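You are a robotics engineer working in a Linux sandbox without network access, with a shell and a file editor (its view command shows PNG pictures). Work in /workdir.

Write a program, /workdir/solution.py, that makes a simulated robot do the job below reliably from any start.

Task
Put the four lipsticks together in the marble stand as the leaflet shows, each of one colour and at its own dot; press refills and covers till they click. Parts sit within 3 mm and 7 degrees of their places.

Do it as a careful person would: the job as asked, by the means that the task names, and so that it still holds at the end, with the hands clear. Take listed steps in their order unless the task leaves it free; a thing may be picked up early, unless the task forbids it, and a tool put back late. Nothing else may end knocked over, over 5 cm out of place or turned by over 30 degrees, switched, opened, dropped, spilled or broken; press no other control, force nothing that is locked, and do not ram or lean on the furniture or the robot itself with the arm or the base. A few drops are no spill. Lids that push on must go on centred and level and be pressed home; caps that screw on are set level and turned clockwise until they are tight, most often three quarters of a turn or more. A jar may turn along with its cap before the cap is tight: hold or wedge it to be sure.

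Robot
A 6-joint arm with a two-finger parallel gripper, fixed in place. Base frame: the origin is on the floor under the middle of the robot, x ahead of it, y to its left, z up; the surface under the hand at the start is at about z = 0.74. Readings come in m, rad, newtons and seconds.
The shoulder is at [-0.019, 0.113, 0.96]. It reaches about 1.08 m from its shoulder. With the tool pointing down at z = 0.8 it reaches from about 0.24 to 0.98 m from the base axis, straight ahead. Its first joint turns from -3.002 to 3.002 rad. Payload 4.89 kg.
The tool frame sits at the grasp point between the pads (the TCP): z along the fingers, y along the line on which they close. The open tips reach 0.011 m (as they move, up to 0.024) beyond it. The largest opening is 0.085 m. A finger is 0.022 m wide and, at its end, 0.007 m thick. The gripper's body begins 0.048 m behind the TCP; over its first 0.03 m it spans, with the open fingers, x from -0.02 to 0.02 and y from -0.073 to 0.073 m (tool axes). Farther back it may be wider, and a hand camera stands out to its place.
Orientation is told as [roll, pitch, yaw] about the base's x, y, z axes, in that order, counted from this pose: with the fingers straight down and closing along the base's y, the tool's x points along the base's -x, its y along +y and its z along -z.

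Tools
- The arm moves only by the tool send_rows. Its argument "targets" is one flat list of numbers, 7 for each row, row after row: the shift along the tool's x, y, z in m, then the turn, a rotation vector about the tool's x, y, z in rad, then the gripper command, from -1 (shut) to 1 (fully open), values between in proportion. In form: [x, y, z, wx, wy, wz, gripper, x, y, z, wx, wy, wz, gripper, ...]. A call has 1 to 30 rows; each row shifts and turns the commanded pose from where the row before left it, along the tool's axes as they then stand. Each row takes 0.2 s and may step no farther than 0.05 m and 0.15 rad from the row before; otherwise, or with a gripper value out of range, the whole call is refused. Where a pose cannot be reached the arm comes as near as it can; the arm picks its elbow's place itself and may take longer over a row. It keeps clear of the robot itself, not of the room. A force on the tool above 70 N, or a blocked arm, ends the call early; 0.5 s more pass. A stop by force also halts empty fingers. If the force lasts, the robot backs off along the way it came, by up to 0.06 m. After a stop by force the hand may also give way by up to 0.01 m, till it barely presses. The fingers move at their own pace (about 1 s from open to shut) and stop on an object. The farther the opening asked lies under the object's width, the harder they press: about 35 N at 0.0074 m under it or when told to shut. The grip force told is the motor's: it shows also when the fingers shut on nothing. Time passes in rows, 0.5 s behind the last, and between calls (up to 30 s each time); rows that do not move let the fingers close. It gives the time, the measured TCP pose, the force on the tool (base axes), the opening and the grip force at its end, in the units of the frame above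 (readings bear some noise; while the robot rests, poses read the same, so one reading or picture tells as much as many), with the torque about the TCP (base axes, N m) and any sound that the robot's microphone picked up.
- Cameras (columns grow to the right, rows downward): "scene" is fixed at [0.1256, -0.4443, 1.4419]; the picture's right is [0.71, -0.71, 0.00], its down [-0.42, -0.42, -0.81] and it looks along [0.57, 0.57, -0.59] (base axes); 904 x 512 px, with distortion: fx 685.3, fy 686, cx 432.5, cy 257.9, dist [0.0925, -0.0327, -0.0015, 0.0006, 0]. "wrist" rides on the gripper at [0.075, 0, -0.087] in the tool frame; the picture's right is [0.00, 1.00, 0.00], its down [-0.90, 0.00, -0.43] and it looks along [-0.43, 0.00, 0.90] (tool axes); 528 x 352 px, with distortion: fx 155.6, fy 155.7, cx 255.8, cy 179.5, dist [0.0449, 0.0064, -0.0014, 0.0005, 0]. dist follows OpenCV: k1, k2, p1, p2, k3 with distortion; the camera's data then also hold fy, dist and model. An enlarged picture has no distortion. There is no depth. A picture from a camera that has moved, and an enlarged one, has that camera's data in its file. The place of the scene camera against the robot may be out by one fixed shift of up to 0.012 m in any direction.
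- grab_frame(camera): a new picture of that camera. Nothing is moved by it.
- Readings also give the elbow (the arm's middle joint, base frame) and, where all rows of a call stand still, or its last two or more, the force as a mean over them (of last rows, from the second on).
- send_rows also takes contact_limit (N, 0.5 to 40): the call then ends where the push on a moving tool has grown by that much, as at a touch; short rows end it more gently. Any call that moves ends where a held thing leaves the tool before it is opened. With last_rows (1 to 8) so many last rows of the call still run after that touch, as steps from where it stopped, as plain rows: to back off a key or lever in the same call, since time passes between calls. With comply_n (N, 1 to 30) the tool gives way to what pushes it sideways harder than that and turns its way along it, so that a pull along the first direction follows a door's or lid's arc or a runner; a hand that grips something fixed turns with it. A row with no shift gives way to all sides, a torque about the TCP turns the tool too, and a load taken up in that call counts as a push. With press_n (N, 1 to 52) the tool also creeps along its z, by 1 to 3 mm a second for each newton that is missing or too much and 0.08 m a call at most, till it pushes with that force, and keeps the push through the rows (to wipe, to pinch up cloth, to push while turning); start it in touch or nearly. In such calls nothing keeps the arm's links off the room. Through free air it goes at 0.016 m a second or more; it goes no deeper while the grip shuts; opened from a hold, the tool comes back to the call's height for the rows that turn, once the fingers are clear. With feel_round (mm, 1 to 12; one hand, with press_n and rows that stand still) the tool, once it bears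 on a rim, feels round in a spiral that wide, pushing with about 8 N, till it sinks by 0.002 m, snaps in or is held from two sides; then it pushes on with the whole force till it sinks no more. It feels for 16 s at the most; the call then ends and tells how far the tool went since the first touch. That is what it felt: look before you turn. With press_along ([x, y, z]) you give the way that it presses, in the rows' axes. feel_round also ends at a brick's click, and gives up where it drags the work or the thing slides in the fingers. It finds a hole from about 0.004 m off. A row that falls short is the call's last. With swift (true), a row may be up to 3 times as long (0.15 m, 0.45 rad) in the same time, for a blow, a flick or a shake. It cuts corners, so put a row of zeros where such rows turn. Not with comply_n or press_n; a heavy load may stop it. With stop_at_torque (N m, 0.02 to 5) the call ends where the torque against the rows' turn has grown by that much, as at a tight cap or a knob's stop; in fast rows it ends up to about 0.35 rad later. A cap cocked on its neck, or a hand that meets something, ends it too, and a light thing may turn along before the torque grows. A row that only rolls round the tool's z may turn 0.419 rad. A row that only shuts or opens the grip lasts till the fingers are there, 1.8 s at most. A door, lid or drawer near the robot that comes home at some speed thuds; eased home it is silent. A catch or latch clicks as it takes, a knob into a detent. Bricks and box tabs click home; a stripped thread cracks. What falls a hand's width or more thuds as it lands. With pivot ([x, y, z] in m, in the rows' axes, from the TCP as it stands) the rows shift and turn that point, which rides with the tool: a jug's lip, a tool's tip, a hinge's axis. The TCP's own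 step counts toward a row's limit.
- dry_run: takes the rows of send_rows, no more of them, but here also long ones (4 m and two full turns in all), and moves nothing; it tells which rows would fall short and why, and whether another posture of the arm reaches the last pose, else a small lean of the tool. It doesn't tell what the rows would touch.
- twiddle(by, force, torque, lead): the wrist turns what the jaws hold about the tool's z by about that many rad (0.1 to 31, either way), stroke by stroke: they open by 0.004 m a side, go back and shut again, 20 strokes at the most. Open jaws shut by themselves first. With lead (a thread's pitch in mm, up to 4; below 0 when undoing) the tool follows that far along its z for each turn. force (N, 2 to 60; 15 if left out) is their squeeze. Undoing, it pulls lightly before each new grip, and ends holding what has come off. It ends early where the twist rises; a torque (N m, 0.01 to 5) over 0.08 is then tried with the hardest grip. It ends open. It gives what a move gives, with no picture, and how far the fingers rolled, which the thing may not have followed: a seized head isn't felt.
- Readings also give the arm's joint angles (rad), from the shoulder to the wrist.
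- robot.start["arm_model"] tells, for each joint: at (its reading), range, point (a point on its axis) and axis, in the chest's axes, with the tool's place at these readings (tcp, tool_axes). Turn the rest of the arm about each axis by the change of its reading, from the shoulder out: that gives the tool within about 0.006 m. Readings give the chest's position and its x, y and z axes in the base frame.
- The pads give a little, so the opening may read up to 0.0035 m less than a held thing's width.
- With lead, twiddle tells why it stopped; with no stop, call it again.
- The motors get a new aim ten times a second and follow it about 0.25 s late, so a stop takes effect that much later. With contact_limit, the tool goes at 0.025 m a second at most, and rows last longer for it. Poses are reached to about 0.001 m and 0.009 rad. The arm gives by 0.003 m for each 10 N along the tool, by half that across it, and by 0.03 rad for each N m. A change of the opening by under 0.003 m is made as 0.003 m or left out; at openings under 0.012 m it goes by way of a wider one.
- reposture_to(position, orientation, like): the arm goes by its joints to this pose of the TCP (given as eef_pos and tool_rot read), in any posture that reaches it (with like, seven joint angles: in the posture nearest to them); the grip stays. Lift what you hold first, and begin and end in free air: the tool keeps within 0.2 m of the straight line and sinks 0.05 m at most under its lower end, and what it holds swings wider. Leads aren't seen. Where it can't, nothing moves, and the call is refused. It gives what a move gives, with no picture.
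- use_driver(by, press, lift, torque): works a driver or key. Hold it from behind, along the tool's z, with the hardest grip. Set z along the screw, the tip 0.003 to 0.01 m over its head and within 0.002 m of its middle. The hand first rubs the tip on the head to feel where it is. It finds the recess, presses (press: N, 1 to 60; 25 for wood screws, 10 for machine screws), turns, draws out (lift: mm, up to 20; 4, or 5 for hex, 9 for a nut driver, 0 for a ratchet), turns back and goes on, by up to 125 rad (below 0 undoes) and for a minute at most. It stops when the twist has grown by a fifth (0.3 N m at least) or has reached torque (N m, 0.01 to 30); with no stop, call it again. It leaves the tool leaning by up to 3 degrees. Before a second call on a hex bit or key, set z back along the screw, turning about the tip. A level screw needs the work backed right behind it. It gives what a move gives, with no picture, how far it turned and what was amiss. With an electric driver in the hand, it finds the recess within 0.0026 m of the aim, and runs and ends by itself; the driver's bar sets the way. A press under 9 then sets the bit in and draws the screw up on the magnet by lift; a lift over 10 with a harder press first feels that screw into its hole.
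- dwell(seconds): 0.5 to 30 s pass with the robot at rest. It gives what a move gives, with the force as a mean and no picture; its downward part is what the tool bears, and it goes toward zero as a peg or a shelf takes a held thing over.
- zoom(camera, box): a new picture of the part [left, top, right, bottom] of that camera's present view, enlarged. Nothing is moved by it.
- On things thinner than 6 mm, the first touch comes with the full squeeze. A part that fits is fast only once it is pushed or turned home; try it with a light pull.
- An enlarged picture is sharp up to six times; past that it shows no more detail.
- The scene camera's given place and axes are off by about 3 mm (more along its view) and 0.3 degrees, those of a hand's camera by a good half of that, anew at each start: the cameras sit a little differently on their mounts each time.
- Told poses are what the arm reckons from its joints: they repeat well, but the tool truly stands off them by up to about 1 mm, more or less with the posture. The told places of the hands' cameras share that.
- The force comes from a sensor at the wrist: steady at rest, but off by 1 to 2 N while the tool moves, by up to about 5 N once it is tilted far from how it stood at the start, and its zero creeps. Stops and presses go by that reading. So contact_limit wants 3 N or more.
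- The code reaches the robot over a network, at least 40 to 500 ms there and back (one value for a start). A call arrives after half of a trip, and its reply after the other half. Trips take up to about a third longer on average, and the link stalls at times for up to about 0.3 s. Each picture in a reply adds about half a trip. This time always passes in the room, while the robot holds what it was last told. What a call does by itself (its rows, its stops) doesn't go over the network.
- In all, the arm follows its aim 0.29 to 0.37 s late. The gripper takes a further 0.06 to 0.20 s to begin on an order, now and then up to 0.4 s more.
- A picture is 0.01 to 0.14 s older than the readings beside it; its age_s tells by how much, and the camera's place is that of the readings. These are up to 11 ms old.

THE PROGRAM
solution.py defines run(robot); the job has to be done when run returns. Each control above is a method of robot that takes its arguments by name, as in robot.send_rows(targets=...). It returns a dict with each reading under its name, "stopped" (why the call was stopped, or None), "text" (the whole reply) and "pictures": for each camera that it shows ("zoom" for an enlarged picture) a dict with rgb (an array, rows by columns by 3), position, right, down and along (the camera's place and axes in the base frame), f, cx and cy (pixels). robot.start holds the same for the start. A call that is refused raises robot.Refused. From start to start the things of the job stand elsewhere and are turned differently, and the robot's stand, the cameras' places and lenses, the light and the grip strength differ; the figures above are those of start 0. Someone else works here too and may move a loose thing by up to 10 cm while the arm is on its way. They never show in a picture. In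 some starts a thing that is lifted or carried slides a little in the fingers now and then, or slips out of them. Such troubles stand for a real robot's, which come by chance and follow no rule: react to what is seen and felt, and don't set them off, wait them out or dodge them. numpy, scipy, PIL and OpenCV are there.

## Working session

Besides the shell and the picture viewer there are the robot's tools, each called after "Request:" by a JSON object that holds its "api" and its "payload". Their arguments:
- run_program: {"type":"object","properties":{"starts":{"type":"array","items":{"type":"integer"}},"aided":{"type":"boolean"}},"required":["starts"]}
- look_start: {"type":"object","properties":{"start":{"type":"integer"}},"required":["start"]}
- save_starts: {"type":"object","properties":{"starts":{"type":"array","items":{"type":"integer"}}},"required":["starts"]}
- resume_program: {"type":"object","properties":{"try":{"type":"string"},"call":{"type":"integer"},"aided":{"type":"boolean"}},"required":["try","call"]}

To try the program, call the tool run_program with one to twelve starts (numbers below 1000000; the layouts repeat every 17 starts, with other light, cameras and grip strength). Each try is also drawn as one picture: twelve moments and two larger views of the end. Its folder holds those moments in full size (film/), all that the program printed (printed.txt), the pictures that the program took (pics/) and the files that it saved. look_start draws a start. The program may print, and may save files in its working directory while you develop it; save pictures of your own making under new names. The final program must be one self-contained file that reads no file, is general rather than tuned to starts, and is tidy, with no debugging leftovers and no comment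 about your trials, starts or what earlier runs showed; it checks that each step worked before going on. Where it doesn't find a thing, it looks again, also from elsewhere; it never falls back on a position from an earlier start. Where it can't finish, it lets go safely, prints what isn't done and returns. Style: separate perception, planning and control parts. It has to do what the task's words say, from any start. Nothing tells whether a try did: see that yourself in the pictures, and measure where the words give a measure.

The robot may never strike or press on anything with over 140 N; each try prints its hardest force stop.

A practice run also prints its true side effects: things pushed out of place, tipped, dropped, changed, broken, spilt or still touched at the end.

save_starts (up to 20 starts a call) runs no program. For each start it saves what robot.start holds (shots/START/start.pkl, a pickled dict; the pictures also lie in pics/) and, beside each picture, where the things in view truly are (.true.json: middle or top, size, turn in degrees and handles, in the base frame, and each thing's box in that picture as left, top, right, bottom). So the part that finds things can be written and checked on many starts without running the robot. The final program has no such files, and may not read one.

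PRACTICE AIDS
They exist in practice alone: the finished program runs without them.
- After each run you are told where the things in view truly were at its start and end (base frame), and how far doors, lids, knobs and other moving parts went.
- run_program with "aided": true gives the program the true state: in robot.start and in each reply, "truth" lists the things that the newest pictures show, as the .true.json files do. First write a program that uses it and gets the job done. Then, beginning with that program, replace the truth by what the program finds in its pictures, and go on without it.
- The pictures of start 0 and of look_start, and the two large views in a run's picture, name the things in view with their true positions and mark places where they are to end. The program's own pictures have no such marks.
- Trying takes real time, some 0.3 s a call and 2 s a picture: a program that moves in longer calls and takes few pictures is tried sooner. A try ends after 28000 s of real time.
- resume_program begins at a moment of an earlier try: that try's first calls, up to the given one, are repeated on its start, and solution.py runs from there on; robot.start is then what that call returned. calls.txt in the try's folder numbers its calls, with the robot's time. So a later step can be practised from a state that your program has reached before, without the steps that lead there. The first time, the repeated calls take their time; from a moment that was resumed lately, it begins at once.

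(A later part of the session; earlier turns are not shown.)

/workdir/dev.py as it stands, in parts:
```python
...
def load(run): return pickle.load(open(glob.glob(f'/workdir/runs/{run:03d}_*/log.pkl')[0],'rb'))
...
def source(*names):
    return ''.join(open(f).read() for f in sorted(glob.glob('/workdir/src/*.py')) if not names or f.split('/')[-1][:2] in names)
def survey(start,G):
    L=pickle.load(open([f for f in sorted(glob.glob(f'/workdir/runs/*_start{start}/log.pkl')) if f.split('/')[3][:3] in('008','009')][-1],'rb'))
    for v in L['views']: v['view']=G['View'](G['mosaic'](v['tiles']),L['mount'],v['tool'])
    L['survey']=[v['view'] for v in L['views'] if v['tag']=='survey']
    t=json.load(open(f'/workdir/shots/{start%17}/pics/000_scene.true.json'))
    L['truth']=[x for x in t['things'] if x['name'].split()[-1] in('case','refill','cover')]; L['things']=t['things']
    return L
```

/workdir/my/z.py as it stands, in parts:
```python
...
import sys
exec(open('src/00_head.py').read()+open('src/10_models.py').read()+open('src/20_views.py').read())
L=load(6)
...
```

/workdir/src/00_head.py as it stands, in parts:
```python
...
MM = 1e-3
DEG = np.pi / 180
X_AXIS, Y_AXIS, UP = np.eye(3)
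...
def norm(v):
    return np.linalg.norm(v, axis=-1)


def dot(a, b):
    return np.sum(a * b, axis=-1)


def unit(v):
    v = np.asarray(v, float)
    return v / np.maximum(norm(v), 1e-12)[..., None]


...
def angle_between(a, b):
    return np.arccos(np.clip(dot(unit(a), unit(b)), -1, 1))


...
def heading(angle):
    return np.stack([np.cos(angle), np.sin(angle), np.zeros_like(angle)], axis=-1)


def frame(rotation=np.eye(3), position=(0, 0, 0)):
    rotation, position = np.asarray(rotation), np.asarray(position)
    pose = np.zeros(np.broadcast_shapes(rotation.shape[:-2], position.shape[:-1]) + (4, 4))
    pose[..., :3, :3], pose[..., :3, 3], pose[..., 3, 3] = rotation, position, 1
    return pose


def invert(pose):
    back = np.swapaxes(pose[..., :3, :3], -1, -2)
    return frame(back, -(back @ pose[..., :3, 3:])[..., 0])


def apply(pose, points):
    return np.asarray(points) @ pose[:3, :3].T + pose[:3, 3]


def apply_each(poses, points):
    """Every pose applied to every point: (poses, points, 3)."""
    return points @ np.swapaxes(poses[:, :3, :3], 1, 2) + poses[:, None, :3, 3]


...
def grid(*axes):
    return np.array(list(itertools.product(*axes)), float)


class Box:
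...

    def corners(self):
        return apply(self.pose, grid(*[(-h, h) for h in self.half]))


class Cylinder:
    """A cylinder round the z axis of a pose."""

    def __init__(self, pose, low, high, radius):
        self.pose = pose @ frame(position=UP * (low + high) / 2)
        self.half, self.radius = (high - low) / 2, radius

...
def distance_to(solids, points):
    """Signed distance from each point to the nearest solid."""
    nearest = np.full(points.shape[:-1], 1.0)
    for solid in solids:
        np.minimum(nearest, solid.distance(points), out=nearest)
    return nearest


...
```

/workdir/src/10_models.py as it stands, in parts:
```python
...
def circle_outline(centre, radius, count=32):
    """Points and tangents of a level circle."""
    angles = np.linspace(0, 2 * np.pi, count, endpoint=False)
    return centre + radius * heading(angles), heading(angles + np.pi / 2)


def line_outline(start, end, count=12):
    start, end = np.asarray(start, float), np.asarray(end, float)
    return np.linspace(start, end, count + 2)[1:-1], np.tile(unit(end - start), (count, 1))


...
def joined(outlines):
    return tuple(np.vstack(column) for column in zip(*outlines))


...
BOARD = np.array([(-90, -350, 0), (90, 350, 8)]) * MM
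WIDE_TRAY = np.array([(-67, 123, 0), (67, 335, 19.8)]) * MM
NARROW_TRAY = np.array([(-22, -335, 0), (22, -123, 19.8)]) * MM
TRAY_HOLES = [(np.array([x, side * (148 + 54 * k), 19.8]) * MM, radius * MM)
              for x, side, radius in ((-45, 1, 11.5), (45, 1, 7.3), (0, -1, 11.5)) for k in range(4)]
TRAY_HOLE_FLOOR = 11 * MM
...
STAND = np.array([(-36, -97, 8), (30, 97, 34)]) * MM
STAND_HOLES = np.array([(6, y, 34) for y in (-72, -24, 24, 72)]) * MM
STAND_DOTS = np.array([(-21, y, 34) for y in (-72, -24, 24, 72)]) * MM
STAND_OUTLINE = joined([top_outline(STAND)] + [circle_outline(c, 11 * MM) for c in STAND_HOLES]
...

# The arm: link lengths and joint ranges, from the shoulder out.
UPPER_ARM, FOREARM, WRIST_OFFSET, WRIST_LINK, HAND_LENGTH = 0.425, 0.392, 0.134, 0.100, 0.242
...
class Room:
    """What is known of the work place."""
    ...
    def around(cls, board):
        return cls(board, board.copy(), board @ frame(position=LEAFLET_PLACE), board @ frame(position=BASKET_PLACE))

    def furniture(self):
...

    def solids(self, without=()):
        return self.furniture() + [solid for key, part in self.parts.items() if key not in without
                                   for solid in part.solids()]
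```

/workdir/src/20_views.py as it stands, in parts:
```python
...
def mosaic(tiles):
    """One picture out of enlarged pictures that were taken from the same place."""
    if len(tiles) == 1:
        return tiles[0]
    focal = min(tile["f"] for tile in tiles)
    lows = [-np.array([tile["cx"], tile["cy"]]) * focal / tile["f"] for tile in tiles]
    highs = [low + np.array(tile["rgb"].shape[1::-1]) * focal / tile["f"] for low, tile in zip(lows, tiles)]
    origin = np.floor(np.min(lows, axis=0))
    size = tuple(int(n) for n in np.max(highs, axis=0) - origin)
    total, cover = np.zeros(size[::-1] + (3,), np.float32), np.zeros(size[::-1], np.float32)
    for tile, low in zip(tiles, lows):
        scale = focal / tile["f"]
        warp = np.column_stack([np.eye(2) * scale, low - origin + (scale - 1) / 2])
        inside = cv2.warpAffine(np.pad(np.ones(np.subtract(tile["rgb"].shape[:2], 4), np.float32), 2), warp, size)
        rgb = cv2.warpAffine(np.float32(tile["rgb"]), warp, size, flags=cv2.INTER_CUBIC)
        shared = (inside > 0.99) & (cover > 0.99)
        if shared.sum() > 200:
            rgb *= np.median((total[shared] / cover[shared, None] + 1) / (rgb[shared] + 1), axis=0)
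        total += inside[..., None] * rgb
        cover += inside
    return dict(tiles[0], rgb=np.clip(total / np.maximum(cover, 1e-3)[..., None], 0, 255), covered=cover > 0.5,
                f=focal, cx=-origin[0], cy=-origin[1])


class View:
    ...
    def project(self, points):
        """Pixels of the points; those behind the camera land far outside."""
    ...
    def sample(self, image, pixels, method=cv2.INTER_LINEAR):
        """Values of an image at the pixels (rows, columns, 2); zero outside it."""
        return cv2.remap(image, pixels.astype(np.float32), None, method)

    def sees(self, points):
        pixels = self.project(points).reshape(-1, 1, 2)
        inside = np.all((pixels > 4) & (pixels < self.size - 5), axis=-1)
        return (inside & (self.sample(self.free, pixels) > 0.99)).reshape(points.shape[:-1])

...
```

```bash
cd /workdir && python3 - <<'E'
s=open('src/20_views.py').read()
s=s.replace('''rgb *= np.median((total[shared] / cover[shared, None] + 1) / (rgb[shared] + 1), axis=0)''','''rgb *= np.median((total[shared] / cover[shared, None] + 1) / (rgb[shared] + 1))''')
open('src/20_views.py','w').write(s)
s=open('src/00_head.py').read()
s=s.replace('''    def corners(self):
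        return apply(self.pose, grid(*[(-h, h) for h in self.half]))
''','''    def corners(self):
        return apply(self.pose, grid(*[(-h, h) for h in self.half]))

    def entry(self, origin, rays):
        """How far each ray from the origin goes before it meets the box."""
        start, rays = apply(invert(self.pose), origin), rays @ self.pose[:3, :3] + 1e-9
        first, second = (-self.half - start) / rays, (self.half - start) / rays
        near, far = np.minimum(first, second).max(axis=-1), np.maximum(first, second).min(axis=-1)
        return np.where((near < far) & (near > 0), near, np.inf)
''')
s=s.replace('''def invert(pose):''','''def axis_frame(axis, position, towards=(0.6, 0.48, 0.64)):
    """A pose with its z along the axis and its x as near as can be to `towards`."""
    z = unit(axis)
    y = unit(np.cross(z, towards))
    return frame(np.stack([np.cross(y, z), y, z], axis=-1), position)


def invert(pose):''')
open('src/00_head.py','w').write(s)
s=open('src/10_models.py').read()
s=s.replace('''# The arm: link lengths''','''COLOURS = ("red", "pink", "orange", "purple")
PAINT, GOLD, BLACK = range(3)


class Shape:
    """A turned part.  Its profile runs from the middle of the lower end to that of the upper one,
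    as rows of height, radius and the material that follows."""

    def __init__(self, profile, bodies, rims):
        profile = np.array(profile, float)
        self.corners, self.materials = profile[:, :2] * MM, profile[:-1, 2].astype(int)
        self.bodies = np.array(bodies) * MM
        self.length, self.radius = self.corners[:, 0].max(), self.corners[:, 1].max()
        rise, flare = unit(np.diff(self.corners, axis=0)).T
        self.normals = np.column_stack([rise, -flare])
        self.rims = rims
        self.skin = [np.concatenate(column) for column in zip(*map(self.band_samples, range(len(rise))))]

    def band_samples(self, band):
        """Points, normals scaled by area, and materials on the part of a band that can face along x."""
        first, last = self.corners[band:band + 2]
        outward, upward = self.normals[band]
        rings = int(np.ceil(norm(last - first) / (4.5 * MM)))
        angles = np.arcsin(np.linspace(-0.8, 0.8, 5)) if abs(upward) < 0.3 else np.arange(0, 360, 45) * DEG
        shares = 0.4 / np.cos(angles) if abs(upward) < 0.3 else np.full(8, 45 * DEG)
        heights, radii = (first + (last - first) * (np.arange(rings)[:, None] + 0.5) / rings).T[..., None, None]
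        areas = radii * shares[:, None] * norm(last - first) / rings
        points, normals = radii * heading(angles) + heights * UP, areas * (outward * heading(angles) + upward * UP)
        return points.reshape(-1, 3), normals.reshape(-1, 3), np.full(rings * len(angles), self.materials[band])

    def outline(self, eye):
        """Points and tangents of the edges that show from a place in the part's frame."""
        bearing, lines = np.arctan2(eye[1], eye[0]), []
        for (low, radius), (high, other) in zip(self.corners, self.corners[1:]):
            if radius == other and high - low > 10 * MM and norm(eye[:2]) > 2 * radius:
                for side in (1, -1):
                    foot = radius * heading(bearing + side * np.arccos(radius / norm(eye[:2])))
                    lines.append(line_outline(foot + UP * low, foot + UP * high, int((high - low) / (2 * MM))))
        for corner in self.rims:
            height, radius = self.corners[corner]
            points, tangents = circle_outline(UP * height, radius)
            sight = unit(eye - points)
            facing = np.column_stack([dot(sight[:, :2], points[:, :2]) / radius, sight[:, 2]])
            shown = (facing @ self.normals[corner - 1:corner + 1].T).max(axis=1) > 0.15
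            lines.append((points[shown], tangents[shown]))
        return joined(lines)


SHAPES = {
    "case": Shape([(0, 0, PAINT), (0, 10.5, PAINT), (32.5, 10.5, GOLD), (36, 10.5, GOLD), (36, 7, PAINT), (36, 0, 0)],
                  bodies=[(0, 36, 10.5)], rims=(1, 2, 3)),
    "refill": Shape([(0, 0, BLACK), (0, 6.5, BLACK), (18, 6.5, GOLD), (18, 8.5, GOLD), (42, 8.5, GOLD),
                     (42, 6, PAINT), (53, 6, PAINT), (60, 0, 0)],
                    bodies=[(0, 18, 6.5), (18, 42, 8.5), (42, 60, 6)], rims=(1, 3, 4)),
    "cover": Shape([(0, 0, PAINT), (0, 9, GOLD), (0, 10.5, GOLD), (3, 10.5, PAINT), (48, 10.5, PAINT), (48, 0, 0)],
                   bodies=[(0, 48, 10.5)], rims=(2, 3, 4)),
}


@dataclass
class Part:
    kind: str
    colour: str
    pose: np.ndarray

    @property
    def shape(self):
        return SHAPES[self.kind]

    @property
    def axis(self):
        return self.pose[:3, 2]

    @property
    def middle(self):
        return self.pose[:3, 3] + self.axis * self.shape.length / 2

    def at(self, pose):
        return Part(self.kind, self.colour, pose)

    def spine(self, count=7):
        return apply(self.pose, np.linspace(0.1, 0.9, count)[:, None] * UP * self.shape.length)

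    def solids(self):
        return [Cylinder(self.pose, *body) for body in self.shape.bodies]

    def corners(self):
        return np.vstack([solid.corners() for solid in self.solids()])


# The arm: link lengths''')
s=s.replace('''    def solids(self, without=()):''','''    def floor(self, points):
        """Height of the level top under each point."""
        height = np.full(points.shape[:-1], self.board[2, 3])
        for pose, (low, high) in ((self.board, BOARD), (self.board, WIDE_TRAY), (self.board, NARROW_TRAY), (self.stand, STAND)):
            local = apply(invert(pose), points)[..., :2]
            height[np.all((local > low[:2]) & (local < high[:2]), axis=-1)] = pose[2, 3] + high[2]
        return height

    def holes(self):
        """Middles of the floors of the holes in the trays and in the stand."""
        trays = np.array([centre * (1, 1, 0) + UP * TRAY_HOLE_FLOOR for centre, _ in TRAY_HOLES])
        return np.vstack([apply(self.board, trays), apply(self.stand, STAND_HOLES - UP * STAND_HOLE_DEPTH)])

    def solids(self, without=()):''')
s=s.replace('''STAND_DOTS =''','''STAND_HOLE_DEPTH = 17 * MM
STAND_DOTS =''')
open('src/10_models.py','w').write(s)
E
cat > src/30_parts.py <<'E'


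# How materials look once white is white: mean and covariance of log(R/G), log(B/G) and log(brightness).
LOOKS = np.array([
#LOOKS
    (1.2, 0.25, -0.9, .08, 0, 0, .02, 0, .2),
    (0.45, 0.25, -0.4, .02, 0, 0, .005, 0, .2),
    (0.55, -0.5, -0.5, .02, 0, 0, .03, 0, .2),
    (0.5, 0.7, -1.0, .03, 0, 0, .04, 0, .2),
    (0.2, -0.6, -0.6, .005, 0, 0, .03, 0, .2),
    (0.0, 0.0, -1.5, .005, 0, 0, .005, 0, .08),
    (0.13, -0.18, -0.4, .002, 0, 0, .003, 0, .2),
    (-0.05, 0.09, -1.0, .002, 0, 0, .002, 0, .1),
    (0, 0, -0.1, .002, 0, 0, .002, 0, .1),
#END
])


def measure_white(views, board):
    """The colour of the wide tray's top, which is white."""
    points = apply(board, grid(np.linspace(-0.025, 0.025, 8), np.linspace(0.13, 0.33, 20), [WIDE_TRAY[1, 2]]))
    samples = [view.sample(view.rgb, view.project(points)[None])[0, view.sees(points)] for view in views]
    white = np.median(np.vstack(samples), axis=0)
    return white / white.mean()


def colour_features(rgb, white):
    logs = np.log(rgb / np.float32(white) + 8)
    return np.stack([logs[..., 0] - logs[..., 1], logs[..., 2] - logs[..., 1], logs.max(axis=-1) - 5.4], axis=-1)


def material_votes(rgb, white):
    """For the four paints, gold and black: from 1 where a pixel is of it to -1 where it is not."""
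    features, likelihoods = colour_features(rgb, white), []
    for look in LOOKS:
        root = np.linalg.cholesky(np.linalg.inv(look[[[3, 4, 5], [4, 6, 7], [5, 7, 8]]]))
        off = (features - np.float32(look[:3])) @ np.float32(root)
        likelihoods.append(np.float32(np.prod(np.diag(root))) * (1 + np.einsum("...k,...k", off, off) / 8) ** -5.5)
    total = sum(likelihoods)
    return np.stack([(2 * likelihood - total) / (total + 0.05) for likelihood in likelihoods[:6]], axis=-1)


class Clues:
    """What each pixel of a view says about the materials, and how far the furniture is there."""

    def __init__(self, view, white, furniture, shrink=1):
        self.view, self.shrink = view, shrink
        size = tuple(int(n) for n in view.size // shrink)
        rgb, free = (cv2.resize(image[:size[1] * shrink, :size[0] * shrink], size, interpolation=cv2.INTER_AREA)
                     for image in (view.rgb, view.free))
        self.votes = np.pad(material_votes(rgb, white), ((1, 1), (1, 1), (0, 0)))
        coarse = np.subtract(size, 1) // 2 + 1
        pixels = (np.dstack(np.meshgrid(*map(np.arange, coarse))) * 2 + 1) * shrink - 0.5
        rays = np.float32(unit(np.dstack([(pixels - view.centre) / view.focal, np.ones(coarse[::-1])])) @ view.pose[:3, :3].T)
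        depth = np.full(rays.shape[:2], 9.0)
        for box in furniture:
            depth = np.minimum(depth, box.entry(view.pose[:3, 3], rays))
        depth = depth.repeat(2, axis=0).repeat(2, axis=1)[:size[1], :size[0]]
        self.depth = np.pad(np.float32(depth + 3 * MM) * (free > 0.99), 1)

    def at(self, points, channels):
        """The votes at the points, and which of the points are in sight."""
        pixels = ((self.view.project(points) + 0.5) / self.shrink + 1).astype(int)
        rows, columns = np.clip(pixels[..., 1], 0, len(self.depth) - 1), np.clip(pixels[..., 0], 0, len(self.depth.T) - 1)
        return self.votes[rows, columns, channels], norm(points - self.view.pose[:3, 3]) < self.depth[rows, columns]


def support_for(clues, kind, colour, middles, axes):
    """How well the pictures bear out a part at each pose: net supporting area, and area in sight."""
    shape = SHAPES[kind]
    points, normals, materials = shape.skin
    channels = np.array([COLOURS.index(colour), 4, 5])[materials]
    support, area = np.zeros((2, len(middles)))
    for clue in clues:
        sight = unit(clue.view.pose[:3, 3] - middles)
        poses = axis_frame(axes, middles, sight)
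        votes, seen = clue.at(apply_each(poses, points - UP * shape.length / 2), channels)
        weights = np.maximum(np.einsum("nj,njk->nk", sight, poses[:, :3, :3]) @ normals.T, 0) * seen
        support, area = support + dot(weights, votes), area + weights.sum(axis=1)
    return support, area


def improve_pose(clues, kind, colour, middle, axis, spread, random):
    """Random search round a pose; `spread` is for shifts across, shifts upward and turns."""
    for scale in (1, 0.8, 0.6, 0.45, 0.3, 0.2):
        noise = random.normal(size=(2, 120, 3)) * scale
        middles = middle + noise[0] * (spread[0], spread[0], spread[1])
        axes = unit(axis + noise[1] * spread[2])
        best = np.argsort(support_for(clues, kind, colour, middles, axes)[0])[-10:]
        middle, axis = middles[best].mean(axis=0), unit(axes[best].mean(axis=0))
    return middle, axis


@dataclass
class Sighting:
    part: Part
    support: float
    share: float


def sighting(clues, kind, colour, middle, axis):
    (support,), (area,) = support_for(clues, kind, colour, middle[None], axis[None])
    pose = axis_frame(axis, middle - axis * SHAPES[kind].length / 2)
    return Sighting(Part(kind, colour, pose), support, support / max(area, 2e-4))


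def resting_poses(room, kind, seed):
    """Middles and axes of ways in which a part could lie or stand with its paint at the seed."""
    shape = SHAPES[kind]
    painted = (14, 20, 26) if kind == "refill" else (-10, 0, 10)
    bearing, along, across = grid(np.arange(0, 360, 15) * DEG, np.array(painted) * MM, (-4 * MM, 0, 4 * MM)).T
    axes = heading(bearing)
    middles = seed - axes * along[:, None] + np.cross(UP, axes) * across[:, None]
    ends = [room.floor(middles + side * 0.3 * shape.length * axes) for side in (-1, 1)]
    middles[:, 2] = (ends[0] + ends[1]) / 2 + shape.radius
    axes[:, 2] = np.clip((ends[1] - ends[0]) / (0.7 * shape.length), -0.5, 0.5)
    feet = seed + grid(*[np.linspace(-9 * MM, 9 * MM, 5)] * 2, [0])
    feet[:, 2] = room.floor(feet)
    holes = room.holes()
    feet = np.vstack([feet, holes[norm((holes - seed)[:, :2]) < 25 * MM]]) + UP * shape.length / 2
    upright = np.tile(UP, (len(feet), 1))
    return np.vstack([middles, feet, feet]), np.vstack([unit(axes), upright, -upright])


def paint_seeds(clues, room, colour, middle, half, count):
    """Places in a stretch of the desk where the pictures agree on a paint."""
    xs, ys = (np.arange(-h, h, 4 * MM) for h in half)
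    points = middle * (1, 1, 0) + grid(xs, ys, [0]) @ room.board[:3, :3].T
    points = (points + UP * room.floor(points)[:, None])[:, None] + UP * np.array([[8], [16], [26], [38]]) * MM
    total, views = np.zeros((2,) + points.shape[:2])
    for clue in clues:
        votes, seen = clue.at(points, COLOURS.index(colour))
        total, views = total + (votes + 0.5) * seen, views + seen
    agreement = cv2.GaussianBlur((total / (views + 0.7)).reshape(len(xs), len(ys), -1), (0, 0), 0.7).reshape(total.shape)
    points, agreement = points[np.arange(len(points)), agreement.argmax(axis=1)], agreement.max(axis=1)
    points, agreement = points[agreement > 0], agreement[agreement > 0]
    agreement[distance_to(room.furniture()[-3:], points) < 0] = 0
    seeds = []
    while len(seeds) < count and agreement.any():
        seeds.append(points[agreement.argmax()])
        agreement[norm((points - seeds[-1])[:, :2]) < 24 * MM] = 0
    return seeds


def sightings_at(clues, room, kind, colour, seed, random):
    """The best pose of a part at a seed, and the same turned end for end."""
    clues = [clue for clue in clues if clue.at(seed + UP * 10 * MM, 0)[1]]
    middles, axes = resting_poses(room, kind, seed)
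    support, area = support_for(clues, kind, colour, middles, axes)
    best = support.argmax()
    if support[best] <= -0.1 * area[best]:
        return []
    spread = (3 * MM, 1.5 * MM if len(clues) > 1 else 0.3 * MM, 0.12)
    middle, axis = improve_pose(clues, kind, colour, middles[best], axes[best], spread, random)
    poses = [(middle, axis)]
    if kind != "refill":
        poses.append(improve_pose(clues, kind, colour, middle, -axis, np.multiply(spread, 0.6), random))
    return [sighting(clues, kind, colour, *pose) for pose in poses]


def overlapping(first, second):
    return distance_to(first.solids(), second.spine()).min() < 2 * MM


def find_parts(clues, room, colour, kinds, middle, half):
    """The most likely poses of the parts of one colour; a kind that does not show is left out."""
    random = np.random.default_rng(0)
    seeds = paint_seeds(clues, room, colour, middle, half, 3 * len(kinds) + 1)
    choices = [[found for seed in seeds for found in sightings_at(clues, room, kind, colour, seed, random)
                if found.share > 0.15] + [None] for kind in kinds]
    best, best_support = [], 0
    for choice in itertools.product(*choices):
        choice = [found for found in choice if found]
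        support = sum(found.support + 1e-4 for found in choice)
        if support > best_support and not any(overlapping(a.part, b.part) for a, b in itertools.combinations(choice, 2)):
            best, best_support = choice, support
    return best
E
cat > my/t_find.py <<'E'
from dev import *
exec(source('00','10','20','30'))
np.set_printoptions(precision=1,suppress=True,linewidth=200)
TC=[('case',c) for c in COLOURS]+[(k,c) for c in COLOURS for k in('refill','cover')]
try: RES=pickle.load(open('my/found.pkl','rb'))
except: RES={}
for s in map(int,sys.argv[1:]):
  L=survey(s,globals()); room=Room.around(L['board']); room.stand=L['stand']
  t0=time.time()
  white=measure_white(L['survey'],room.board)
  clues=[Clues(v,white,room.furniture()) for v in L['survey']]; t1=time.time()
  F={}
  for c in COLOURS:
    for f in find_parts(clues,room,c,list(SHAPES),room.board[:3,3],(0.3,0.6)): F[f.part.kind,c]=f
  out=[]
  assert len(L['truth'])==12
  for key,t in zip(TC,L['truth']):
    assert key[0] in t['name']
    if key not in F: out.append('MISSING'); continue
    p=F[key].part
    out.append(f"{norm(p.middle-t['centre'])*1e3:.1f}/{angle_between(p.axis,UP)/DEG-t['tilt']:.0f}/{F[key].share:.2f}")
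  print(s,round(t1-t0,1),round(time.time()-t1,1),' '.join(out))
  RES[s]={k:f.part.pose for k,f in F.items()}
pickle.dump(RES,open('my/found.pkl','wb'))
E
./py my/t_find.py 0 1 2 3 4 5 6 7 8
```

```text
0 2.1 2.9 MISSING 0.9/2/0.63 0.8/-0/0.90 2.4/-3/0.25 0.8/1/0.26 1.0/-0/0.40 280.4/-3/0.24 2.0/1/0.67 1.5/-3/0.46 0.5/-0/0.86 0.7/-2/0.20 1.9/2/0.24
1 2.1 2.8 MISSING 144.3/2/0.22 1.4/-1/0.85 522.6/108/0.23 1.6/4/0.50 MISSING 0.7/1/0.30 3.9/1/0.79 2.7/-2/0.43 1.9/0/0.76 MISSING MISSING
2 2.0 2.4 MISSING 1.6/3/0.47 1.6/0/0.50 281.0/92/0.19 2.2/-3/0.36 1.4/-0/0.38 300.9/-3/0.21 0.4/-0/0.80 1.9/-4/0.40 0.7/-1/0.91 MISSING MISSING
3 2.0 2.9 MISSING 1.9/2/0.42 1.5/1/0.72 MISSING 3.4/-8/0.24 1.9/-0/0.37 MISSING 1.4/-0/0.82 1.8/-3/0.29 0.8/-0/0.72 MISSING 2.6/0/0.34
4 2.0 2.4 MISSING 1.5/1/0.25 0.8/-1/0.87 402.7/99/0.18 1.2/-0/0.29 2.8/-8/0.62 1.3/-2/0.31 0.9/-1/0.83 1.2/-0/0.46 0.8/-0/0.82 0.7/-3/0.26 MISSING
5 2.1 2.8 587.6/92/0.45 2.2/2/0.51 0.6/-1/0.82 MISSING 1.3/-1/0.31 MISSING 1.6/-2/0.40 0.6/0/0.85 1.5/4/0.54 1.8/0/0.85 MISSING 1.0/-2/0.33
6 2.2 2.7 1.1/-1/0.47 1.2/3/0.41 1.8/-0/0.85 1.3/-0/0.19 0.9/-4/0.19 1.6/0/0.47 386.1/0/0.29 1.7/-0/0.87 0.5/0/0.53 1.1/1/0.83 2.4/2/0.20 MISSING
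7 1.9 2.2 MISSING 2.1/11/0.59 0.8/0/0.79 MISSING 1.2/-1/0.35 1.5/0/0.32 1.2/0/0.21 0.6/-2/0.75 1.4/-2/0.29 1.1/-0/0.75 2.4/2/0.24 2.2/-1/0.33
8 1.8 2.0 MISSING 2.4/4/0.26 1.8/1/0.81 MISSING 1.4/-3/0.36 1.6/-2/0.51 1.1/-1/0.41 0.9/-1/0.88 1.2/-1/0.50 1.2/1/0.88 MISSING 2.5/4/0.26
```

```bash
cd /workdir && cat > my/train.py <<'E'
from dev import *
exec(source('00','10','20','30'))
np.set_printoptions(precision=3,suppress=True,linewidth=200)
TC=[('case',c) for c in COLOURS]+[(k,c) for c in COLOURS for k in('refill','cover')]
RES=pickle.load(open('my/found.pkl','rb'))
D=[[] for _ in range(9)]; rnd=np.random.default_rng(0)
for s in RES:
  L=survey(s,globals()); room=Room.around(L['board']); room.stand=L['stand']
  white=measure_white(L['survey'],room.board); furn=room.furniture()
  parts=[]
  for key,t in zip(TC,L['truth']):
    if key in RES[s]:
      p=Part(*key,RES[s][key])
      if norm(p.middle-t['centre'])<0.004 and abs(angle_between(p.axis,UP)/DEG-t['tilt'])<8: parts.append(p)
  cents=np.array([t['centre'] for t in L['truth']])
  for v in L['survey']:
    cam=v.pose[:3,3]
    def vis(P,extra=()):
        d=np.min([b.entry(cam,unit(P-cam)) for b in furn],0)
        ok=v.sees(P)&(norm(P-cam)<d+1e-3)
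        if len(extra): ok&=distance_to(extra,P[:,None]+unit(cam-P)[:,None]*(np.arange(3,90,3)*MM)[:,None]).min(1)>1.5e-3
        return ok
    def feats(P): return colour_features(v.sample(v.rgb,v.project(P)[None])[0],white)
    for p in parts:
      pts,nr,mat=p.shape.skin; sight=unit(cam-p.middle); T=axis_frame(p.axis,p.pose[:3,3],sight)
      P=apply(T,pts); w=(nr@T[:3,:3].T)@sight
      ok=vis(P,[x for q in parts if q is not p for x in q.solids()])&(w/norm(nr)>0.3)&(rnd.random(len(w))<w/12e-6)
      if p.kind=='cover': ok&=mat!=GOLD
      if p.kind=='refill': ok&=pts[:,2]<0.055
      for m,ch in enumerate((COLOURS.index(p.colour),4,5)):
        if (ok&(mat==m)).any(): D[ch].append(feats(P[ok&(mat==m)]))
    P=(cents[:,None]+rnd.uniform(-.05,.05,(12,60,3))).reshape(-1,3); P[:,2]=room.floor(P)
    good=np.array([any(norm(p.middle-c)<.004 for p in parts) for c in cents])
    P=P[norm(P[:,None]-cents[None,~good]).min(1,initial=1)>.06]
    P=P[vis(P,[x for q in parts for x in q.solids()])]
    h=P[:,2]-room.board[2,3]
    for ch,m in((6,h<.004),(7,(h>.004)&(h<.01)),(8,(h>.01)&(h<.025))):
        if m.any(): D[ch].append(feats(P[m]))
rows=[]
for ch,d in enumerate(D):
    X=np.vstack(d); mu=np.median(X,0); C=np.cov(X.T)
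    for _ in range(30):
        m=np.einsum('ni,ij,nj->n',X-mu,np.linalg.inv(C),X-mu); w=11/(8+m)
        mu=(w[:,None]*X).sum(0)/w.sum(); C=((w[:,None]*(X-mu)).T@(X-mu))/len(X)+np.diag([2e-4,2e-4,.005])
    print(ch,len(X),mu,np.sqrt(np.diag(C)))
    rows.append((*mu,C[0,0],C[0,1],C[0,2],C[1,1],C[1,2],C[2,2]))
names='red pink orange purple gold black wood slate white'.split()
s=open('src/30_parts.py').read(); a,b=s.index('#LOOKS\n')+7,s.index('#END')
s=s[:a]+''.join('    ('+', '.join(f'{x:.2f}' for x in r[:3])+', '+', '.join(f'{x:.4f}' for x in r[3:])+f'),  # {n}\n' for r,n in zip(rows,names))+s[b:]
open('src/30_parts.py','w').write(s)
E
./py my/train.py >/dev/null; ./py my/t_find.py 0 1 2 3 4 5 6 7 8 > /dev/null; ./py my/train.py; ./py my/t_find.py 0 1 2 3 4 5 6 7 8
```

```text
0 3240 [ 0.788  0.114 -0.634] [0.219 0.091 0.306]
1 3287 [ 0.444  0.152 -0.32 ] [0.053 0.075 0.278]
2 3914 [ 0.537 -0.345 -0.298] [0.067 0.111 0.293]
3 3596 [ 0.302  0.358 -0.909] [0.096 0.143 0.253]
4 5727 [ 0.191 -0.401 -0.506] [0.055 0.103 0.234]
5 2635 [ 0.025  0.039 -1.25 ] [0.05  0.086 0.247]
6 10010 [ 0.113 -0.167 -0.268] [0.027 0.033 0.199]
7 5681 [-0.048  0.086 -0.892] [0.029 0.036 0.183]
8 2293 [ 0.005 -0.005 -0.152] [0.018 0.021 0.211]
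0 2.1 3.3 0.8/1/0.61 1.2/2/0.80 0.7/0/0.94 0.9/-0/0.77 0.7/0/0.68 1.2/0/0.81 1.1/-1/0.57 2.0/1/0.70 2.3/-1/0.75 1.1/1/0.85 0.6/-0/0.69 1.4/1/0.94
1 2.0 3.2 1.3/1/0.54 0.9/1/0.62 1.4/-1/0.88 1.4/2/0.75 1.9/1/0.77 4.5/-34/0.74 0.7/0/0.60 3.7/1/0.80 2.7/-2/0.65 1.6/1/0.77 2.2/-2/0.65 2.2/0/0.82
2 1.9 2.6 1.2/0/0.69 1.6/2/0.78 1.5/1/0.53 1.9/2/0.63 2.0/2/0.73 1.6/-0/0.83 1.8/-0/0.59 0.5/0/0.85 1.6/-2/0.67 0.5/-1/0.97 1.4/-2/0.66 0.7/-0/0.95
3 1.9 3.1 1.8/1/0.60 1.7/1/0.70 1.3/1/0.80 2.2/1/0.74 1.0/-2/0.71 2.0/1/0.92 2.4/-2/0.45 1.3/1/0.68 1.6/-1/0.71 0.9/0/0.73 1.7/1/0.57 1.4/-1/0.84
4 1.9 3.0 1.4/1/0.62 1.4/1/0.58 1.1/-0/0.91 1.4/2/0.49 1.6/1/0.70 1.4/-5/0.98 1.3/-2/0.60 0.9/-2/0.84 1.0/-2/0.74 1.1/0/0.82 0.7/1/0.69 1.5/-2/0.93
5 2.1 3.3 1.9/1/0.33 1.6/1/0.80 0.5/0/0.87 1.2/-1/0.89 1.4/-0/0.74 1.7/1/0.87 1.7/-2/0.75 0.4/1/0.72 1.7/6/0.93 1.3/-1/0.91 1.5/-1/0.68 0.6/1/0.96
6 2.2 3.9 0.8/0/0.76 0.7/2/0.68 1.8/-0/0.87 0.7/0/0.81 1.3/-1/0.60 1.5/1/0.90 1.6/0/0.62 1.2/-1/0.88 0.9/-2/0.77 1.3/1/0.86 1.0/3/0.65 4.2/-8/0.65
7 2.3 3.1 1.5/1/0.57 0.9/3/0.91 0.8/0/0.85 1.5/1/0.56 1.1/-1/0.70 2.9/3/0.71 1.4/-0/0.53 0.6/0/0.83 1.5/-2/0.59 1.2/-0/0.73 2.5/1/0.72 1.9/1/0.96
8 2.0 3.0 1.3/1/0.47 1.6/2/0.68 1.7/1/0.87 1.3/1/0.82 1.4/-2/0.77 0.6/0/0.95 1.6/-4/0.72 1.0/1/0.94 1.5/-3/0.70 1.3/1/0.90 0.7/0/0.61 1.0/2/0.87
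```

Request:
{"api": "run_program", "payload": {"starts": [9,10,11,12,13,14,15,16]}}

```text
start 9: the program ran to its end; ended at 67 s after 60 calls; force stops 0; side effects: none; picture: runs/009_start9/film.png
truly, at the start (base frame, m): lipstick case middle [0.714, 0.58, 0.766], turned -88.0 degrees; lipstick case middle [0.544, 0.585, 0.766], turned 175.0 degrees; lipstick case middle [0.556, 0.297, 0.766], turned 26.0 degrees; lipstick case middle [0.54, 0.371, 0.766], turned 14.0 degrees; lipstick refill middle [0.67, 0.521, 0.781], turned -90.0 degrees; lipstick cover middle [0.537, 0.15, 0.758], turned 96.0 degrees; lipstick refill middle [0.753, 0.217, 0.749], turned 35.0 degrees; lipstick cover middle [0.702, 0.031, 0.758], turned -111.0 degrees; lipstick refill middle [0.789, 0.506, 0.749], turned -9.0 degrees; lipstick cover middle [0.608, -0.187, 0.751], turned 90.0 degrees; lipstick refill middle [0.746, 0.163, 0.749], turned 159.0 degrees; lipstick cover middle [0.5, 0.05, 0.751], turned 66.0 degrees; lipstick stand middle [0.622, 0.265, 0.761], turned -90.0 degrees; lipstick work board middle [0.625, 0.265, 0.75], turned -90.0 degrees
truly, at the end (base frame, m): lipstick case middle [0.714, 0.58, 0.766], turned -88.0 degrees; lipstick case middle [0.544, 0.585, 0.766], turned 175.0 degrees; lipstick case middle [0.556, 0.297, 0.766], turned 26.0 degrees; lipstick case middle [0.54, 0.371, 0.766], turned 14.0 degrees; lipstick refill middle [0.67, 0.521, 0.781], turned -90.0 degrees; lipstick cover middle [0.537, 0.15, 0.758], turned 96.0 degrees; lipstick refill middle [0.753, 0.217, 0.749], turned 35.0 degrees; lipstick cover middle [0.702, 0.031, 0.758], turned -111.0 degrees; lipstick refill middle [0.789, 0.506, 0.749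], turned -9.0 degrees; lipstick cover middle [0.608, -0.187, 0.751], turned 90.0 degrees; lipstick refill middle [0.746, 0.163, 0.749], turned 159.0 degrees; lipstick cover middle [0.5, 0.05, 0.751], turned 66.0 degrees; pink pyjama shorts middle [0.621, 0.834, 0.781], its own corners (two of the hem, then the upper outer ends) [[0.577, 0.849, 0.745], [0.585, 0.738, 0.746], [0.698, 0.734, 0.745], [0.72, 0.863, 0.747]], the middle of its top edge [0.649, 0.768, 0.745], 17% lying open; washing basket middle [0.625, 0.814, 0.78], turned -90.0 degrees; lipstick work board middle [0.625, 0.265, 0.75], turned -90.0 degrees
cal [0.6261 0.2642 0.738 ] [-1.7 -2.  -0.3] 0.989

start 10: the program ran to its end; ended at 47 s after 60 calls; force stops 0; side effects: none; picture: runs/009_start10/film.png
truly, at the start (base frame, m): lipstick case middle [0.599, 0.275, 0.766], turned 47.0 degrees; lipstick case middle [0.55, 0.67, 0.758], turned 32.0 degrees; lipstick case middle [0.589, 0.555, 0.766], turned 163.0 degrees; lipstick case middle [0.63, 0.571, 0.769], turned -90.0 degrees; lipstick refill middle [0.785, 0.662, 0.751], turned -57.0 degrees; lipstick cover middle [0.726, 0.083, 0.759], turned 172.0 degrees; lipstick refill middle [0.791, 0.225, 0.748], turned 55.0 degrees; lipstick cover middle [0.729, 0.031, 0.759], turned -135.0 degrees; lipstick refill middle [0.59, 0.449, 0.756], turned -161.0 degrees; lipstick cover middle [0.636, 0.145, 0.759], turned 176.0 degrees; lipstick refill middle [0.802, 0.468, 0.748], turned -136.0 degrees; lipstick cover middle [0.71, -0.009, 0.758], turned 167.0 degrees; lipstick stand middle [0.672, 0.315, 0.761], turned -90.0 degrees; lipstick work board middle [0.675, 0.315, 0.75], turned -90.0 degrees
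truly, at the end (base frame, m): lipstick case middle [0.599, 0.275, 0.766], turned 47.0 degrees; lipstick case middle [0.55, 0.67, 0.758], turned 32.0 degrees; lipstick case middle [0.589, 0.555, 0.766], turned 163.0 degrees; lipstick case middle [0.63, 0.571, 0.769], turned -90.0 degrees; lipstick refill middle [0.785, 0.662, 0.751], turned -57.0 degrees; lipstick cover middle [0.726, 0.083, 0.759], turned 172.0 degrees; lipstick refill middle [0.791, 0.225, 0.748], turned 55.0 degrees; lipstick refill middle [0.59, 0.449, 0.756], turned -161.0 degrees; lipstick cover middle [0.636, 0.145, 0.759], turned 176.0 degrees; lipstick refill middle [0.802, 0.468, 0.748], turned -136.0 degrees; pink pyjama shorts middle [0.671, 0.884, 0.781], its own corners (two of the hem, then the upper outer ends) [[0.627, 0.899, 0.745], [0.635, 0.788, 0.746], [0.748, 0.784, 0.745], [0.77, 0.913, 0.747]], the middle of its top edge [0.699, 0.818, 0.745], 17% lying open; washing basket middle [0.675, 0.864, 0.78], turned -90.0 degrees; lipstick work board middle [0.675, 0.315, 0.75], turned -90.0 degrees
cal [0.6753 0.3147 0.7398] [-0.5 -0.4 -2.5] 0.994

start 11: the program ran to its end; ended at 44 s after 60 calls; force stops 0; side effects: none; picture: runs/009_start11/film.png
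truly, at the start (base frame, m): lipstick case middle [0.605, -0.012, 0.766], turned 50.0 degrees; lipstick case middle [0.59, 0.22, 0.766], turned 123.0 degrees; lipstick case middle [0.66, 0.304, 0.75], turned -175.0 degrees; lipstick case middle [0.787, 0.263, 0.75], turned -86.0 degrees; lipstick refill middle [0.765, 0.216, 0.756], turned 145.0 degrees; lipstick cover middle [0.657, -0.492, 0.751], turned 57.0 degrees; lipstick refill middle [0.783, -0.025, 0.75], turned -6.0 degrees; lipstick cover middle [0.61, -0.092, 0.759], turned 73.0 degrees; lipstick refill middle [0.488, 0.093, 0.749], turned -4.0 degrees; lipstick cover middle [0.584, -0.287, 0.758], turned 99.0 degrees; lipstick refill middle [0.778, -0.058, 0.753], turned 57.0 degrees; lipstick cover middle [0.729, -0.348, 0.759], turned -43.0 degrees; lipstick work board middle [0.675, -0.085, 0.75], turned -90.0 degrees; lipstick stand middle [0.672, -0.085, 0.761], turned -90.0 degrees
truly, at the end (base frame, m): lipstick case middle [0.605, -0.012, 0.766], turned 50.0 degrees; lipstick case middle [0.59, 0.22, 0.766], turned 123.0 degrees; lipstick case middle [0.66, 0.304, 0.75], turned -175.0 degrees; lipstick case middle [0.787, 0.263, 0.75], turned -86.0 degrees; lipstick refill middle [0.765, 0.216, 0.756], turned 145.0 degrees; lipstick cover middle [0.657, -0.492, 0.751], turned 57.0 degrees; lipstick refill middle [0.783, -0.025, 0.75], turned -6.0 degrees; lipstick cover middle [0.61, -0.092, 0.759], turned 73.0 degrees; lipstick refill middle [0.488, 0.093, 0.749], turned -4.0 degrees; lipstick cover middle [0.584, -0.287, 0.758], turned 99.0 degrees; lipstick refill middle [0.778, -0.058, 0.753], turned 57.0 degrees; lipstick cover middle [0.729, -0.348, 0.759], turned -43.0 degrees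; pink pyjama shorts middle [0.671, 0.484, 0.781], its own corners (two of the hem, then the upper outer ends) [[0.627, 0.499, 0.745], [0.635, 0.388, 0.746], [0.748, 0.384, 0.745], [0.77, 0.513, 0.747]], the middle of its top edge [0.699, 0.418, 0.745], 17% lying open; washing basket middle [0.675, 0.464, 0.78], turned -90.0 degrees; lipstick work board middle [0.675, -0.085, 0.75], turned -90.0 degrees; lipstick stand middle [0.672, -0.085, 0.761], turned -90.0 degrees
cal [ 0.6756 -0.0844  0.7392] [-0.7  0.  -3.1] 0.994

start 12: the program ran to its end; ended at 47 s after 62 calls; force stops 0; side effects: none; picture: runs/009_start12/film.png
truly, at the start (base frame, m): lipstick case middle [0.513, 0.52, 0.75], turned -91.0 degrees; lipstick case middle [0.535, 0.749, 0.758], turned -135.0 degrees; lipstick case middle [0.523, 0.477, 0.758], turned -36.0 degrees; lipstick case middle [0.58, 0.621, 0.769], turned -90.0 degrees; lipstick refill middle [0.734, 0.674, 0.75], turned 60.0 degrees; lipstick cover middle [0.546, 0.266, 0.759], turned -169.0 degrees; lipstick refill middle [0.739, 0.493, 0.748], turned -71.0 degrees; lipstick cover middle [0.479, 0.438, 0.751], turned -42.0 degrees; lipstick refill middle [0.736, 0.598, 0.748], turned -8.0 degrees; lipstick cover middle [0.659, 0.041, 0.758], turned 174.0 degrees; lipstick refill middle [0.759, 0.582, 0.748], turned -45.0 degrees; lipstick cover middle [0.707, 0.019, 0.758], turned 26.0 degrees
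truly, at the end (base frame, m): lipstick case middle [0.513, 0.52, 0.75], turned -91.0 degrees; lipstick case middle [0.535, 0.749, 0.758], turned -135.0 degrees; lipstick case middle [0.523, 0.477, 0.758], turned -36.0 degrees; lipstick case middle [0.58, 0.621, 0.769], turned -90.0 degrees; lipstick refill middle [0.734, 0.674, 0.75], turned 60.0 degrees; lipstick cover middle [0.546, 0.266, 0.759], turned -169.0 degrees; lipstick refill middle [0.739, 0.493, 0.748], turned -71.0 degrees; lipstick cover middle [0.479, 0.438, 0.751], turned -42.0 degrees; lipstick refill middle [0.736, 0.598, 0.748], turned -8.0 degrees; lipstick cover middle [0.659, 0.041, 0.758], turned 174.0 degrees; lipstick refill middle [0.759, 0.582, 0.748], turned -45.0 degrees; lipstick cover middle [0.707, 0.019, 0.758], turned 26.0 degrees; pink pyjama shorts middle [0.621, 0.934, 0.781], its own corners (two of the hem, then the upper outer ends) [[0.577, 0.949, 0.745], [0.585, 0.838, 0.746], [0.698, 0.834, 0.745], [0.72, 0.963, 0.747]], the middle of its top edge [0.649, 0.868, 0.745], 17% lying open; washing basket middle [0.625, 0.914, 0.78], turned -90.0 degrees; lipstick work board middle [0.625, 0.365, 0.75], turned -90.0 degrees; lipstick stand middle [0.622, 0.365, 0.761], turned -90.0 degrees
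cal [0.6251 0.3646 0.7394] [ 0.1 -0.2 -0.6] 0.995

start 13: the program ran to its end; ended at 48 s after 60 calls; force stops 0; side effects: none; picture: runs/009_start13/film.png
truly, at the start (base frame, m): lipstick case middle [0.68, 0.567, 0.769], turned -90.0 degrees; lipstick case middle [0.599, 0.65, 0.758], turned 124.0 degrees; lipstick case middle [0.612, 0.214, 0.75], turned 92.0 degrees; lipstick case middle [0.642, 0.483, 0.766], turned 118.0 degrees; lipstick refill middle [0.643, 0.558, 0.756], turned 161.0 degrees; lipstick cover middle [0.81, -0.028, 0.751], turned 118.0 degrees; lipstick refill middle [0.837, 0.515, 0.75], turned 48.0 degrees; lipstick cover middle [0.803, 0.083, 0.758], turned 140.0 degrees; lipstick refill middle [0.811, 0.663, 0.756], turned 22.0 degrees; lipstick cover middle [0.646, 0.289, 0.758], turned 134.0 degrees; lipstick refill middle [0.798, 0.286, 0.757], turned 67.0 degrees; lipstick cover middle [0.689, 0.212, 0.759], turned 177.0 degrees; lipstick stand middle [0.722, 0.365, 0.761], turned -90.0 degrees; lipstick work board middle [0.725, 0.365, 0.75], turned -90.0 degrees
truly, at the end (base frame, m): lipstick case middle [0.68, 0.567, 0.769], turned -90.0 degrees; lipstick case middle [0.599, 0.65, 0.758], turned 124.0 degrees; lipstick case middle [0.612, 0.214, 0.75], turned 92.0 degrees; lipstick case middle [0.642, 0.483, 0.766], turned 118.0 degrees; lipstick refill middle [0.643, 0.558, 0.756], turned 161.0 degrees; lipstick cover middle [0.81, -0.028, 0.751], turned 118.0 degrees; lipstick refill middle [0.837, 0.515, 0.75], turned 48.0 degrees; lipstick cover middle [0.803, 0.083, 0.758], turned 140.0 degrees; lipstick refill middle [0.811, 0.663, 0.756], turned 22.0 degrees; lipstick cover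 middle [0.646, 0.289, 0.758], turned 134.0 degrees; lipstick refill middle [0.798, 0.286, 0.757], turned 67.0 degrees; pink pyjama shorts middle [0.721, 0.934, 0.781], its own corners (two of the hem, then the upper outer ends) [[0.677, 0.949, 0.745], [0.685, 0.838, 0.746], [0.798, 0.834, 0.745], [0.82, 0.963, 0.747]], the middle of its top edge [0.749, 0.868, 0.745], 17% lying open; washing basket middle [0.725, 0.914, 0.78], turned -90.0 degrees; lipstick work board middle [0.725, 0.365, 0.75], turned -90.0 degrees
cal [0.7239 0.3649 0.7397] [ 0.1  0.6 -3.6] 0.994

start 14: the program ran to its end; ended at 48 s after 60 calls; force stops 0; side effects: none; picture: runs/009_start14/film.png
truly, at the start (base frame, m): lipstick case middle [0.623, 0.655, 0.75], turned -5.0 degrees; lipstick case middle [0.544, 0.634, 0.758], turned -55.0 degrees; lipstick case middle [0.521, 0.359, 0.758], turned 26.0 degrees; lipstick case middle [0.54, 0.493, 0.766], turned 45.0 degrees; lipstick refill middle [0.684, 0.635, 0.748], turned 82.0 degrees; lipstick cover middle [0.693, -0.069, 0.758], turned 17.0 degrees; lipstick refill middle [0.701, 0.409, 0.778], turned 44.0 degrees; lipstick cover middle [0.539, 0.274, 0.758], turned 31.0 degrees; lipstick refill middle [0.752, 0.463, 0.748], turned -59.0 degrees; lipstick cover middle [0.734, -0.027, 0.755], turned -43.0 degrees; lipstick refill middle [0.749, 0.442, 0.748], turned 113.0 degrees; lipstick cover middle [0.674, -0.019, 0.759], turned -132.0 degrees
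truly, at the end (base frame, m): lipstick case middle [0.623, 0.655, 0.75], turned -5.0 degrees; lipstick case middle [0.544, 0.634, 0.758], turned -55.0 degrees; lipstick case middle [0.521, 0.359, 0.758], turned 26.0 degrees; lipstick case middle [0.54, 0.493, 0.766], turned 45.0 degrees; lipstick refill middle [0.684, 0.635, 0.748], turned 82.0 degrees; lipstick refill middle [0.701, 0.409, 0.778], turned 44.0 degrees; lipstick cover middle [0.539, 0.274, 0.758], turned 31.0 degrees; lipstick refill middle [0.752, 0.463, 0.748], turned -59.0 degrees; lipstick cover middle [0.734, -0.027, 0.755], turned -43.0 degrees; lipstick refill middle [0.749, 0.442, 0.748], turned 113.0 degrees; pink pyjama shorts middle [0.621, 0.834, 0.781], its own corners (two of the hem, then the upper outer ends) [[0.577, 0.849, 0.745], [0.585, 0.738, 0.746], [0.698, 0.734, 0.745], [0.72, 0.863, 0.747]], the middle of its top edge [0.649, 0.768, 0.745], 17% lying open; washing basket middle [0.625, 0.814, 0.78], turned -90.0 degrees; lipstick work board middle [0.625, 0.265, 0.75], turned -90.0 degrees
cal [0.6246 0.265  0.7393] [ 1.6  1.1 -0.9] 0.997

start 15: the program ran to its end; ended at 52 s after 60 calls; force stops 0; side effects: none; picture: runs/009_start15/film.png
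truly, at the start (base frame, m): lipstick case middle [0.499, 0.234, 0.75], turned -90.0 degrees; lipstick case middle [0.582, 0.613, 0.766], turned 22.0 degrees; lipstick case middle [0.541, 0.503, 0.766], turned -165.0 degrees; lipstick case middle [0.632, 0.648, 0.75], turned 1.0 degrees; lipstick refill middle [0.475, 0.37, 0.749], turned -161.0 degrees; lipstick cover middle [0.577, 0.016, 0.759], turned 95.0 degrees; lipstick refill middle [0.747, 0.265, 0.748], turned -53.0 degrees; lipstick cover middle [0.78, 0.005, 0.751], turned -178.0 degrees; lipstick refill middle [0.777, 0.528, 0.749], turned 24.0 degrees; lipstick cover middle [0.561, 0.074, 0.759], turned -5.0 degrees; lipstick refill middle [0.735, 0.331, 0.75], turned 57.0 degrees; lipstick cover middle [0.522, 0.098, 0.755], turned -142.0 degrees
truly, at the end (base frame, m): lipstick case middle [0.499, 0.234, 0.75], turned -90.0 degrees; lipstick case middle [0.582, 0.613, 0.766], turned 22.0 degrees; lipstick case middle [0.541, 0.503, 0.766], turned -165.0 degrees; lipstick case middle [0.632, 0.648, 0.75], turned 1.0 degrees; lipstick refill middle [0.475, 0.37, 0.749], turned -161.0 degrees; lipstick cover middle [0.577, 0.016, 0.759], turned 95.0 degrees; lipstick refill middle [0.747, 0.265, 0.748], turned -53.0 degrees; lipstick cover middle [0.78, 0.005, 0.751], turned -178.0 degrees; lipstick refill middle [0.777, 0.528, 0.749], turned 24.0 degrees; lipstick cover middle [0.561, 0.074, 0.759], turned -5.0 degrees; lipstick refill middle [0.735, 0.331, 0.75], turned 57.0 degrees; lipstick cover middle [0.522, 0.098, 0.755], turned -142.0 degrees; pink pyjama shorts middle [0.621, 0.834, 0.781], its own corners (two of the hem, then the upper outer ends) [[0.577, 0.849, 0.745], [0.585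, 0.738, 0.746], [0.698, 0.734, 0.745], [0.72, 0.863, 0.747]], the middle of its top edge [0.649, 0.768, 0.745], 17% lying open; washing basket middle [0.625, 0.814, 0.78], turned -90.0 degrees; lipstick work board middle [0.625, 0.265, 0.75], turned -90.0 degrees
cal [0.6249 0.2647 0.7391] [ 0.5  0.2 -1.8] 0.996

start 16: the program ran to its end; ended at 37 s after 58 calls; force stops 0; side effects: none; picture: runs/009_start16/film.png
truly, at the start (base frame, m): lipstick case middle [0.377, 0.726, 0.758], turned -160.0 degrees; lipstick case middle [0.2, 0.634, 0.766], turned -128.0 degrees; lipstick case middle [0.228, 0.583, 0.758], turned -45.0 degrees; lipstick case middle [0.254, 0.637, 0.769], turned -45.0 degrees; lipstick refill middle [0.236, 0.446, 0.749], turned 49.0 degrees; lipstick cover middle [0.744, 0.297, 0.758], turned -108.0 degrees; lipstick refill middle [0.446, 0.624, 0.756], turned -161.0 degrees; lipstick cover middle [0.54, 0.296, 0.759], turned -135.0 degrees; lipstick refill middle [0.327, 0.737, 0.757], turned -137.0 degrees; lipstick cover middle [0.679, 0.216, 0.758], turned -156.0 degrees; lipstick refill middle [0.509, 0.613, 0.749], turned 101.0 degrees; lipstick cover middle [0.746, 0.434, 0.751], turned 67.0 degrees; lipstick stand middle [0.465, 0.486, 0.761], turned -45.0 degrees; lipstick work board middle [0.467, 0.488, 0.75], turned -45.0 degrees; lipstick leaflet middle [0.647, 0.668, 0.873], turned -45.0 degrees
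truly, at the end (base frame, m): lipstick case middle [0.377, 0.726, 0.758], turned -160.0 degrees; lipstick case middle [0.2, 0.634, 0.766], turned -128.0 degrees; lipstick case middle [0.228, 0.583, 0.758], turned -45.0 degrees; lipstick case middle [0.254, 0.637, 0.769], turned -45.0 degrees; lipstick refill middle [0.236, 0.446, 0.749], turned 49.0 degrees; lipstick refill middle [0.446, 0.624, 0.756], turned -161.0 degrees; lipstick cover middle [0.54, 0.296, 0.759], turned -135.0 degrees; lipstick refill middle [0.327, 0.737, 0.757], turned -137.0 degrees; lipstick refill middle [0.509, 0.613, 0.749], turned 101.0 degrees; lipstick cover middle [0.746, 0.434, 0.751], turned 67.0 degrees; pink pyjama shorts middle [0.062, 0.887, 0.781], its own corners (two of the hem, then the upper outer ends) [[0.02, 0.867, 0.745], [0.104, 0.794, 0.746], [0.187, 0.871, 0.745], [0.112, 0.978, 0.747]], the middle of its top edge [0.128, 0.86, 0.745], 17% lying open; washing basket middle [0.078, 0.876, 0.78], turned -45.0 degrees; lipstick work board middle [0.467, 0.488, 0.75], turned -45.0 degrees
cal [0.4669 0.4867 0.7389] [2.6 0.  1.3] 0.993
```

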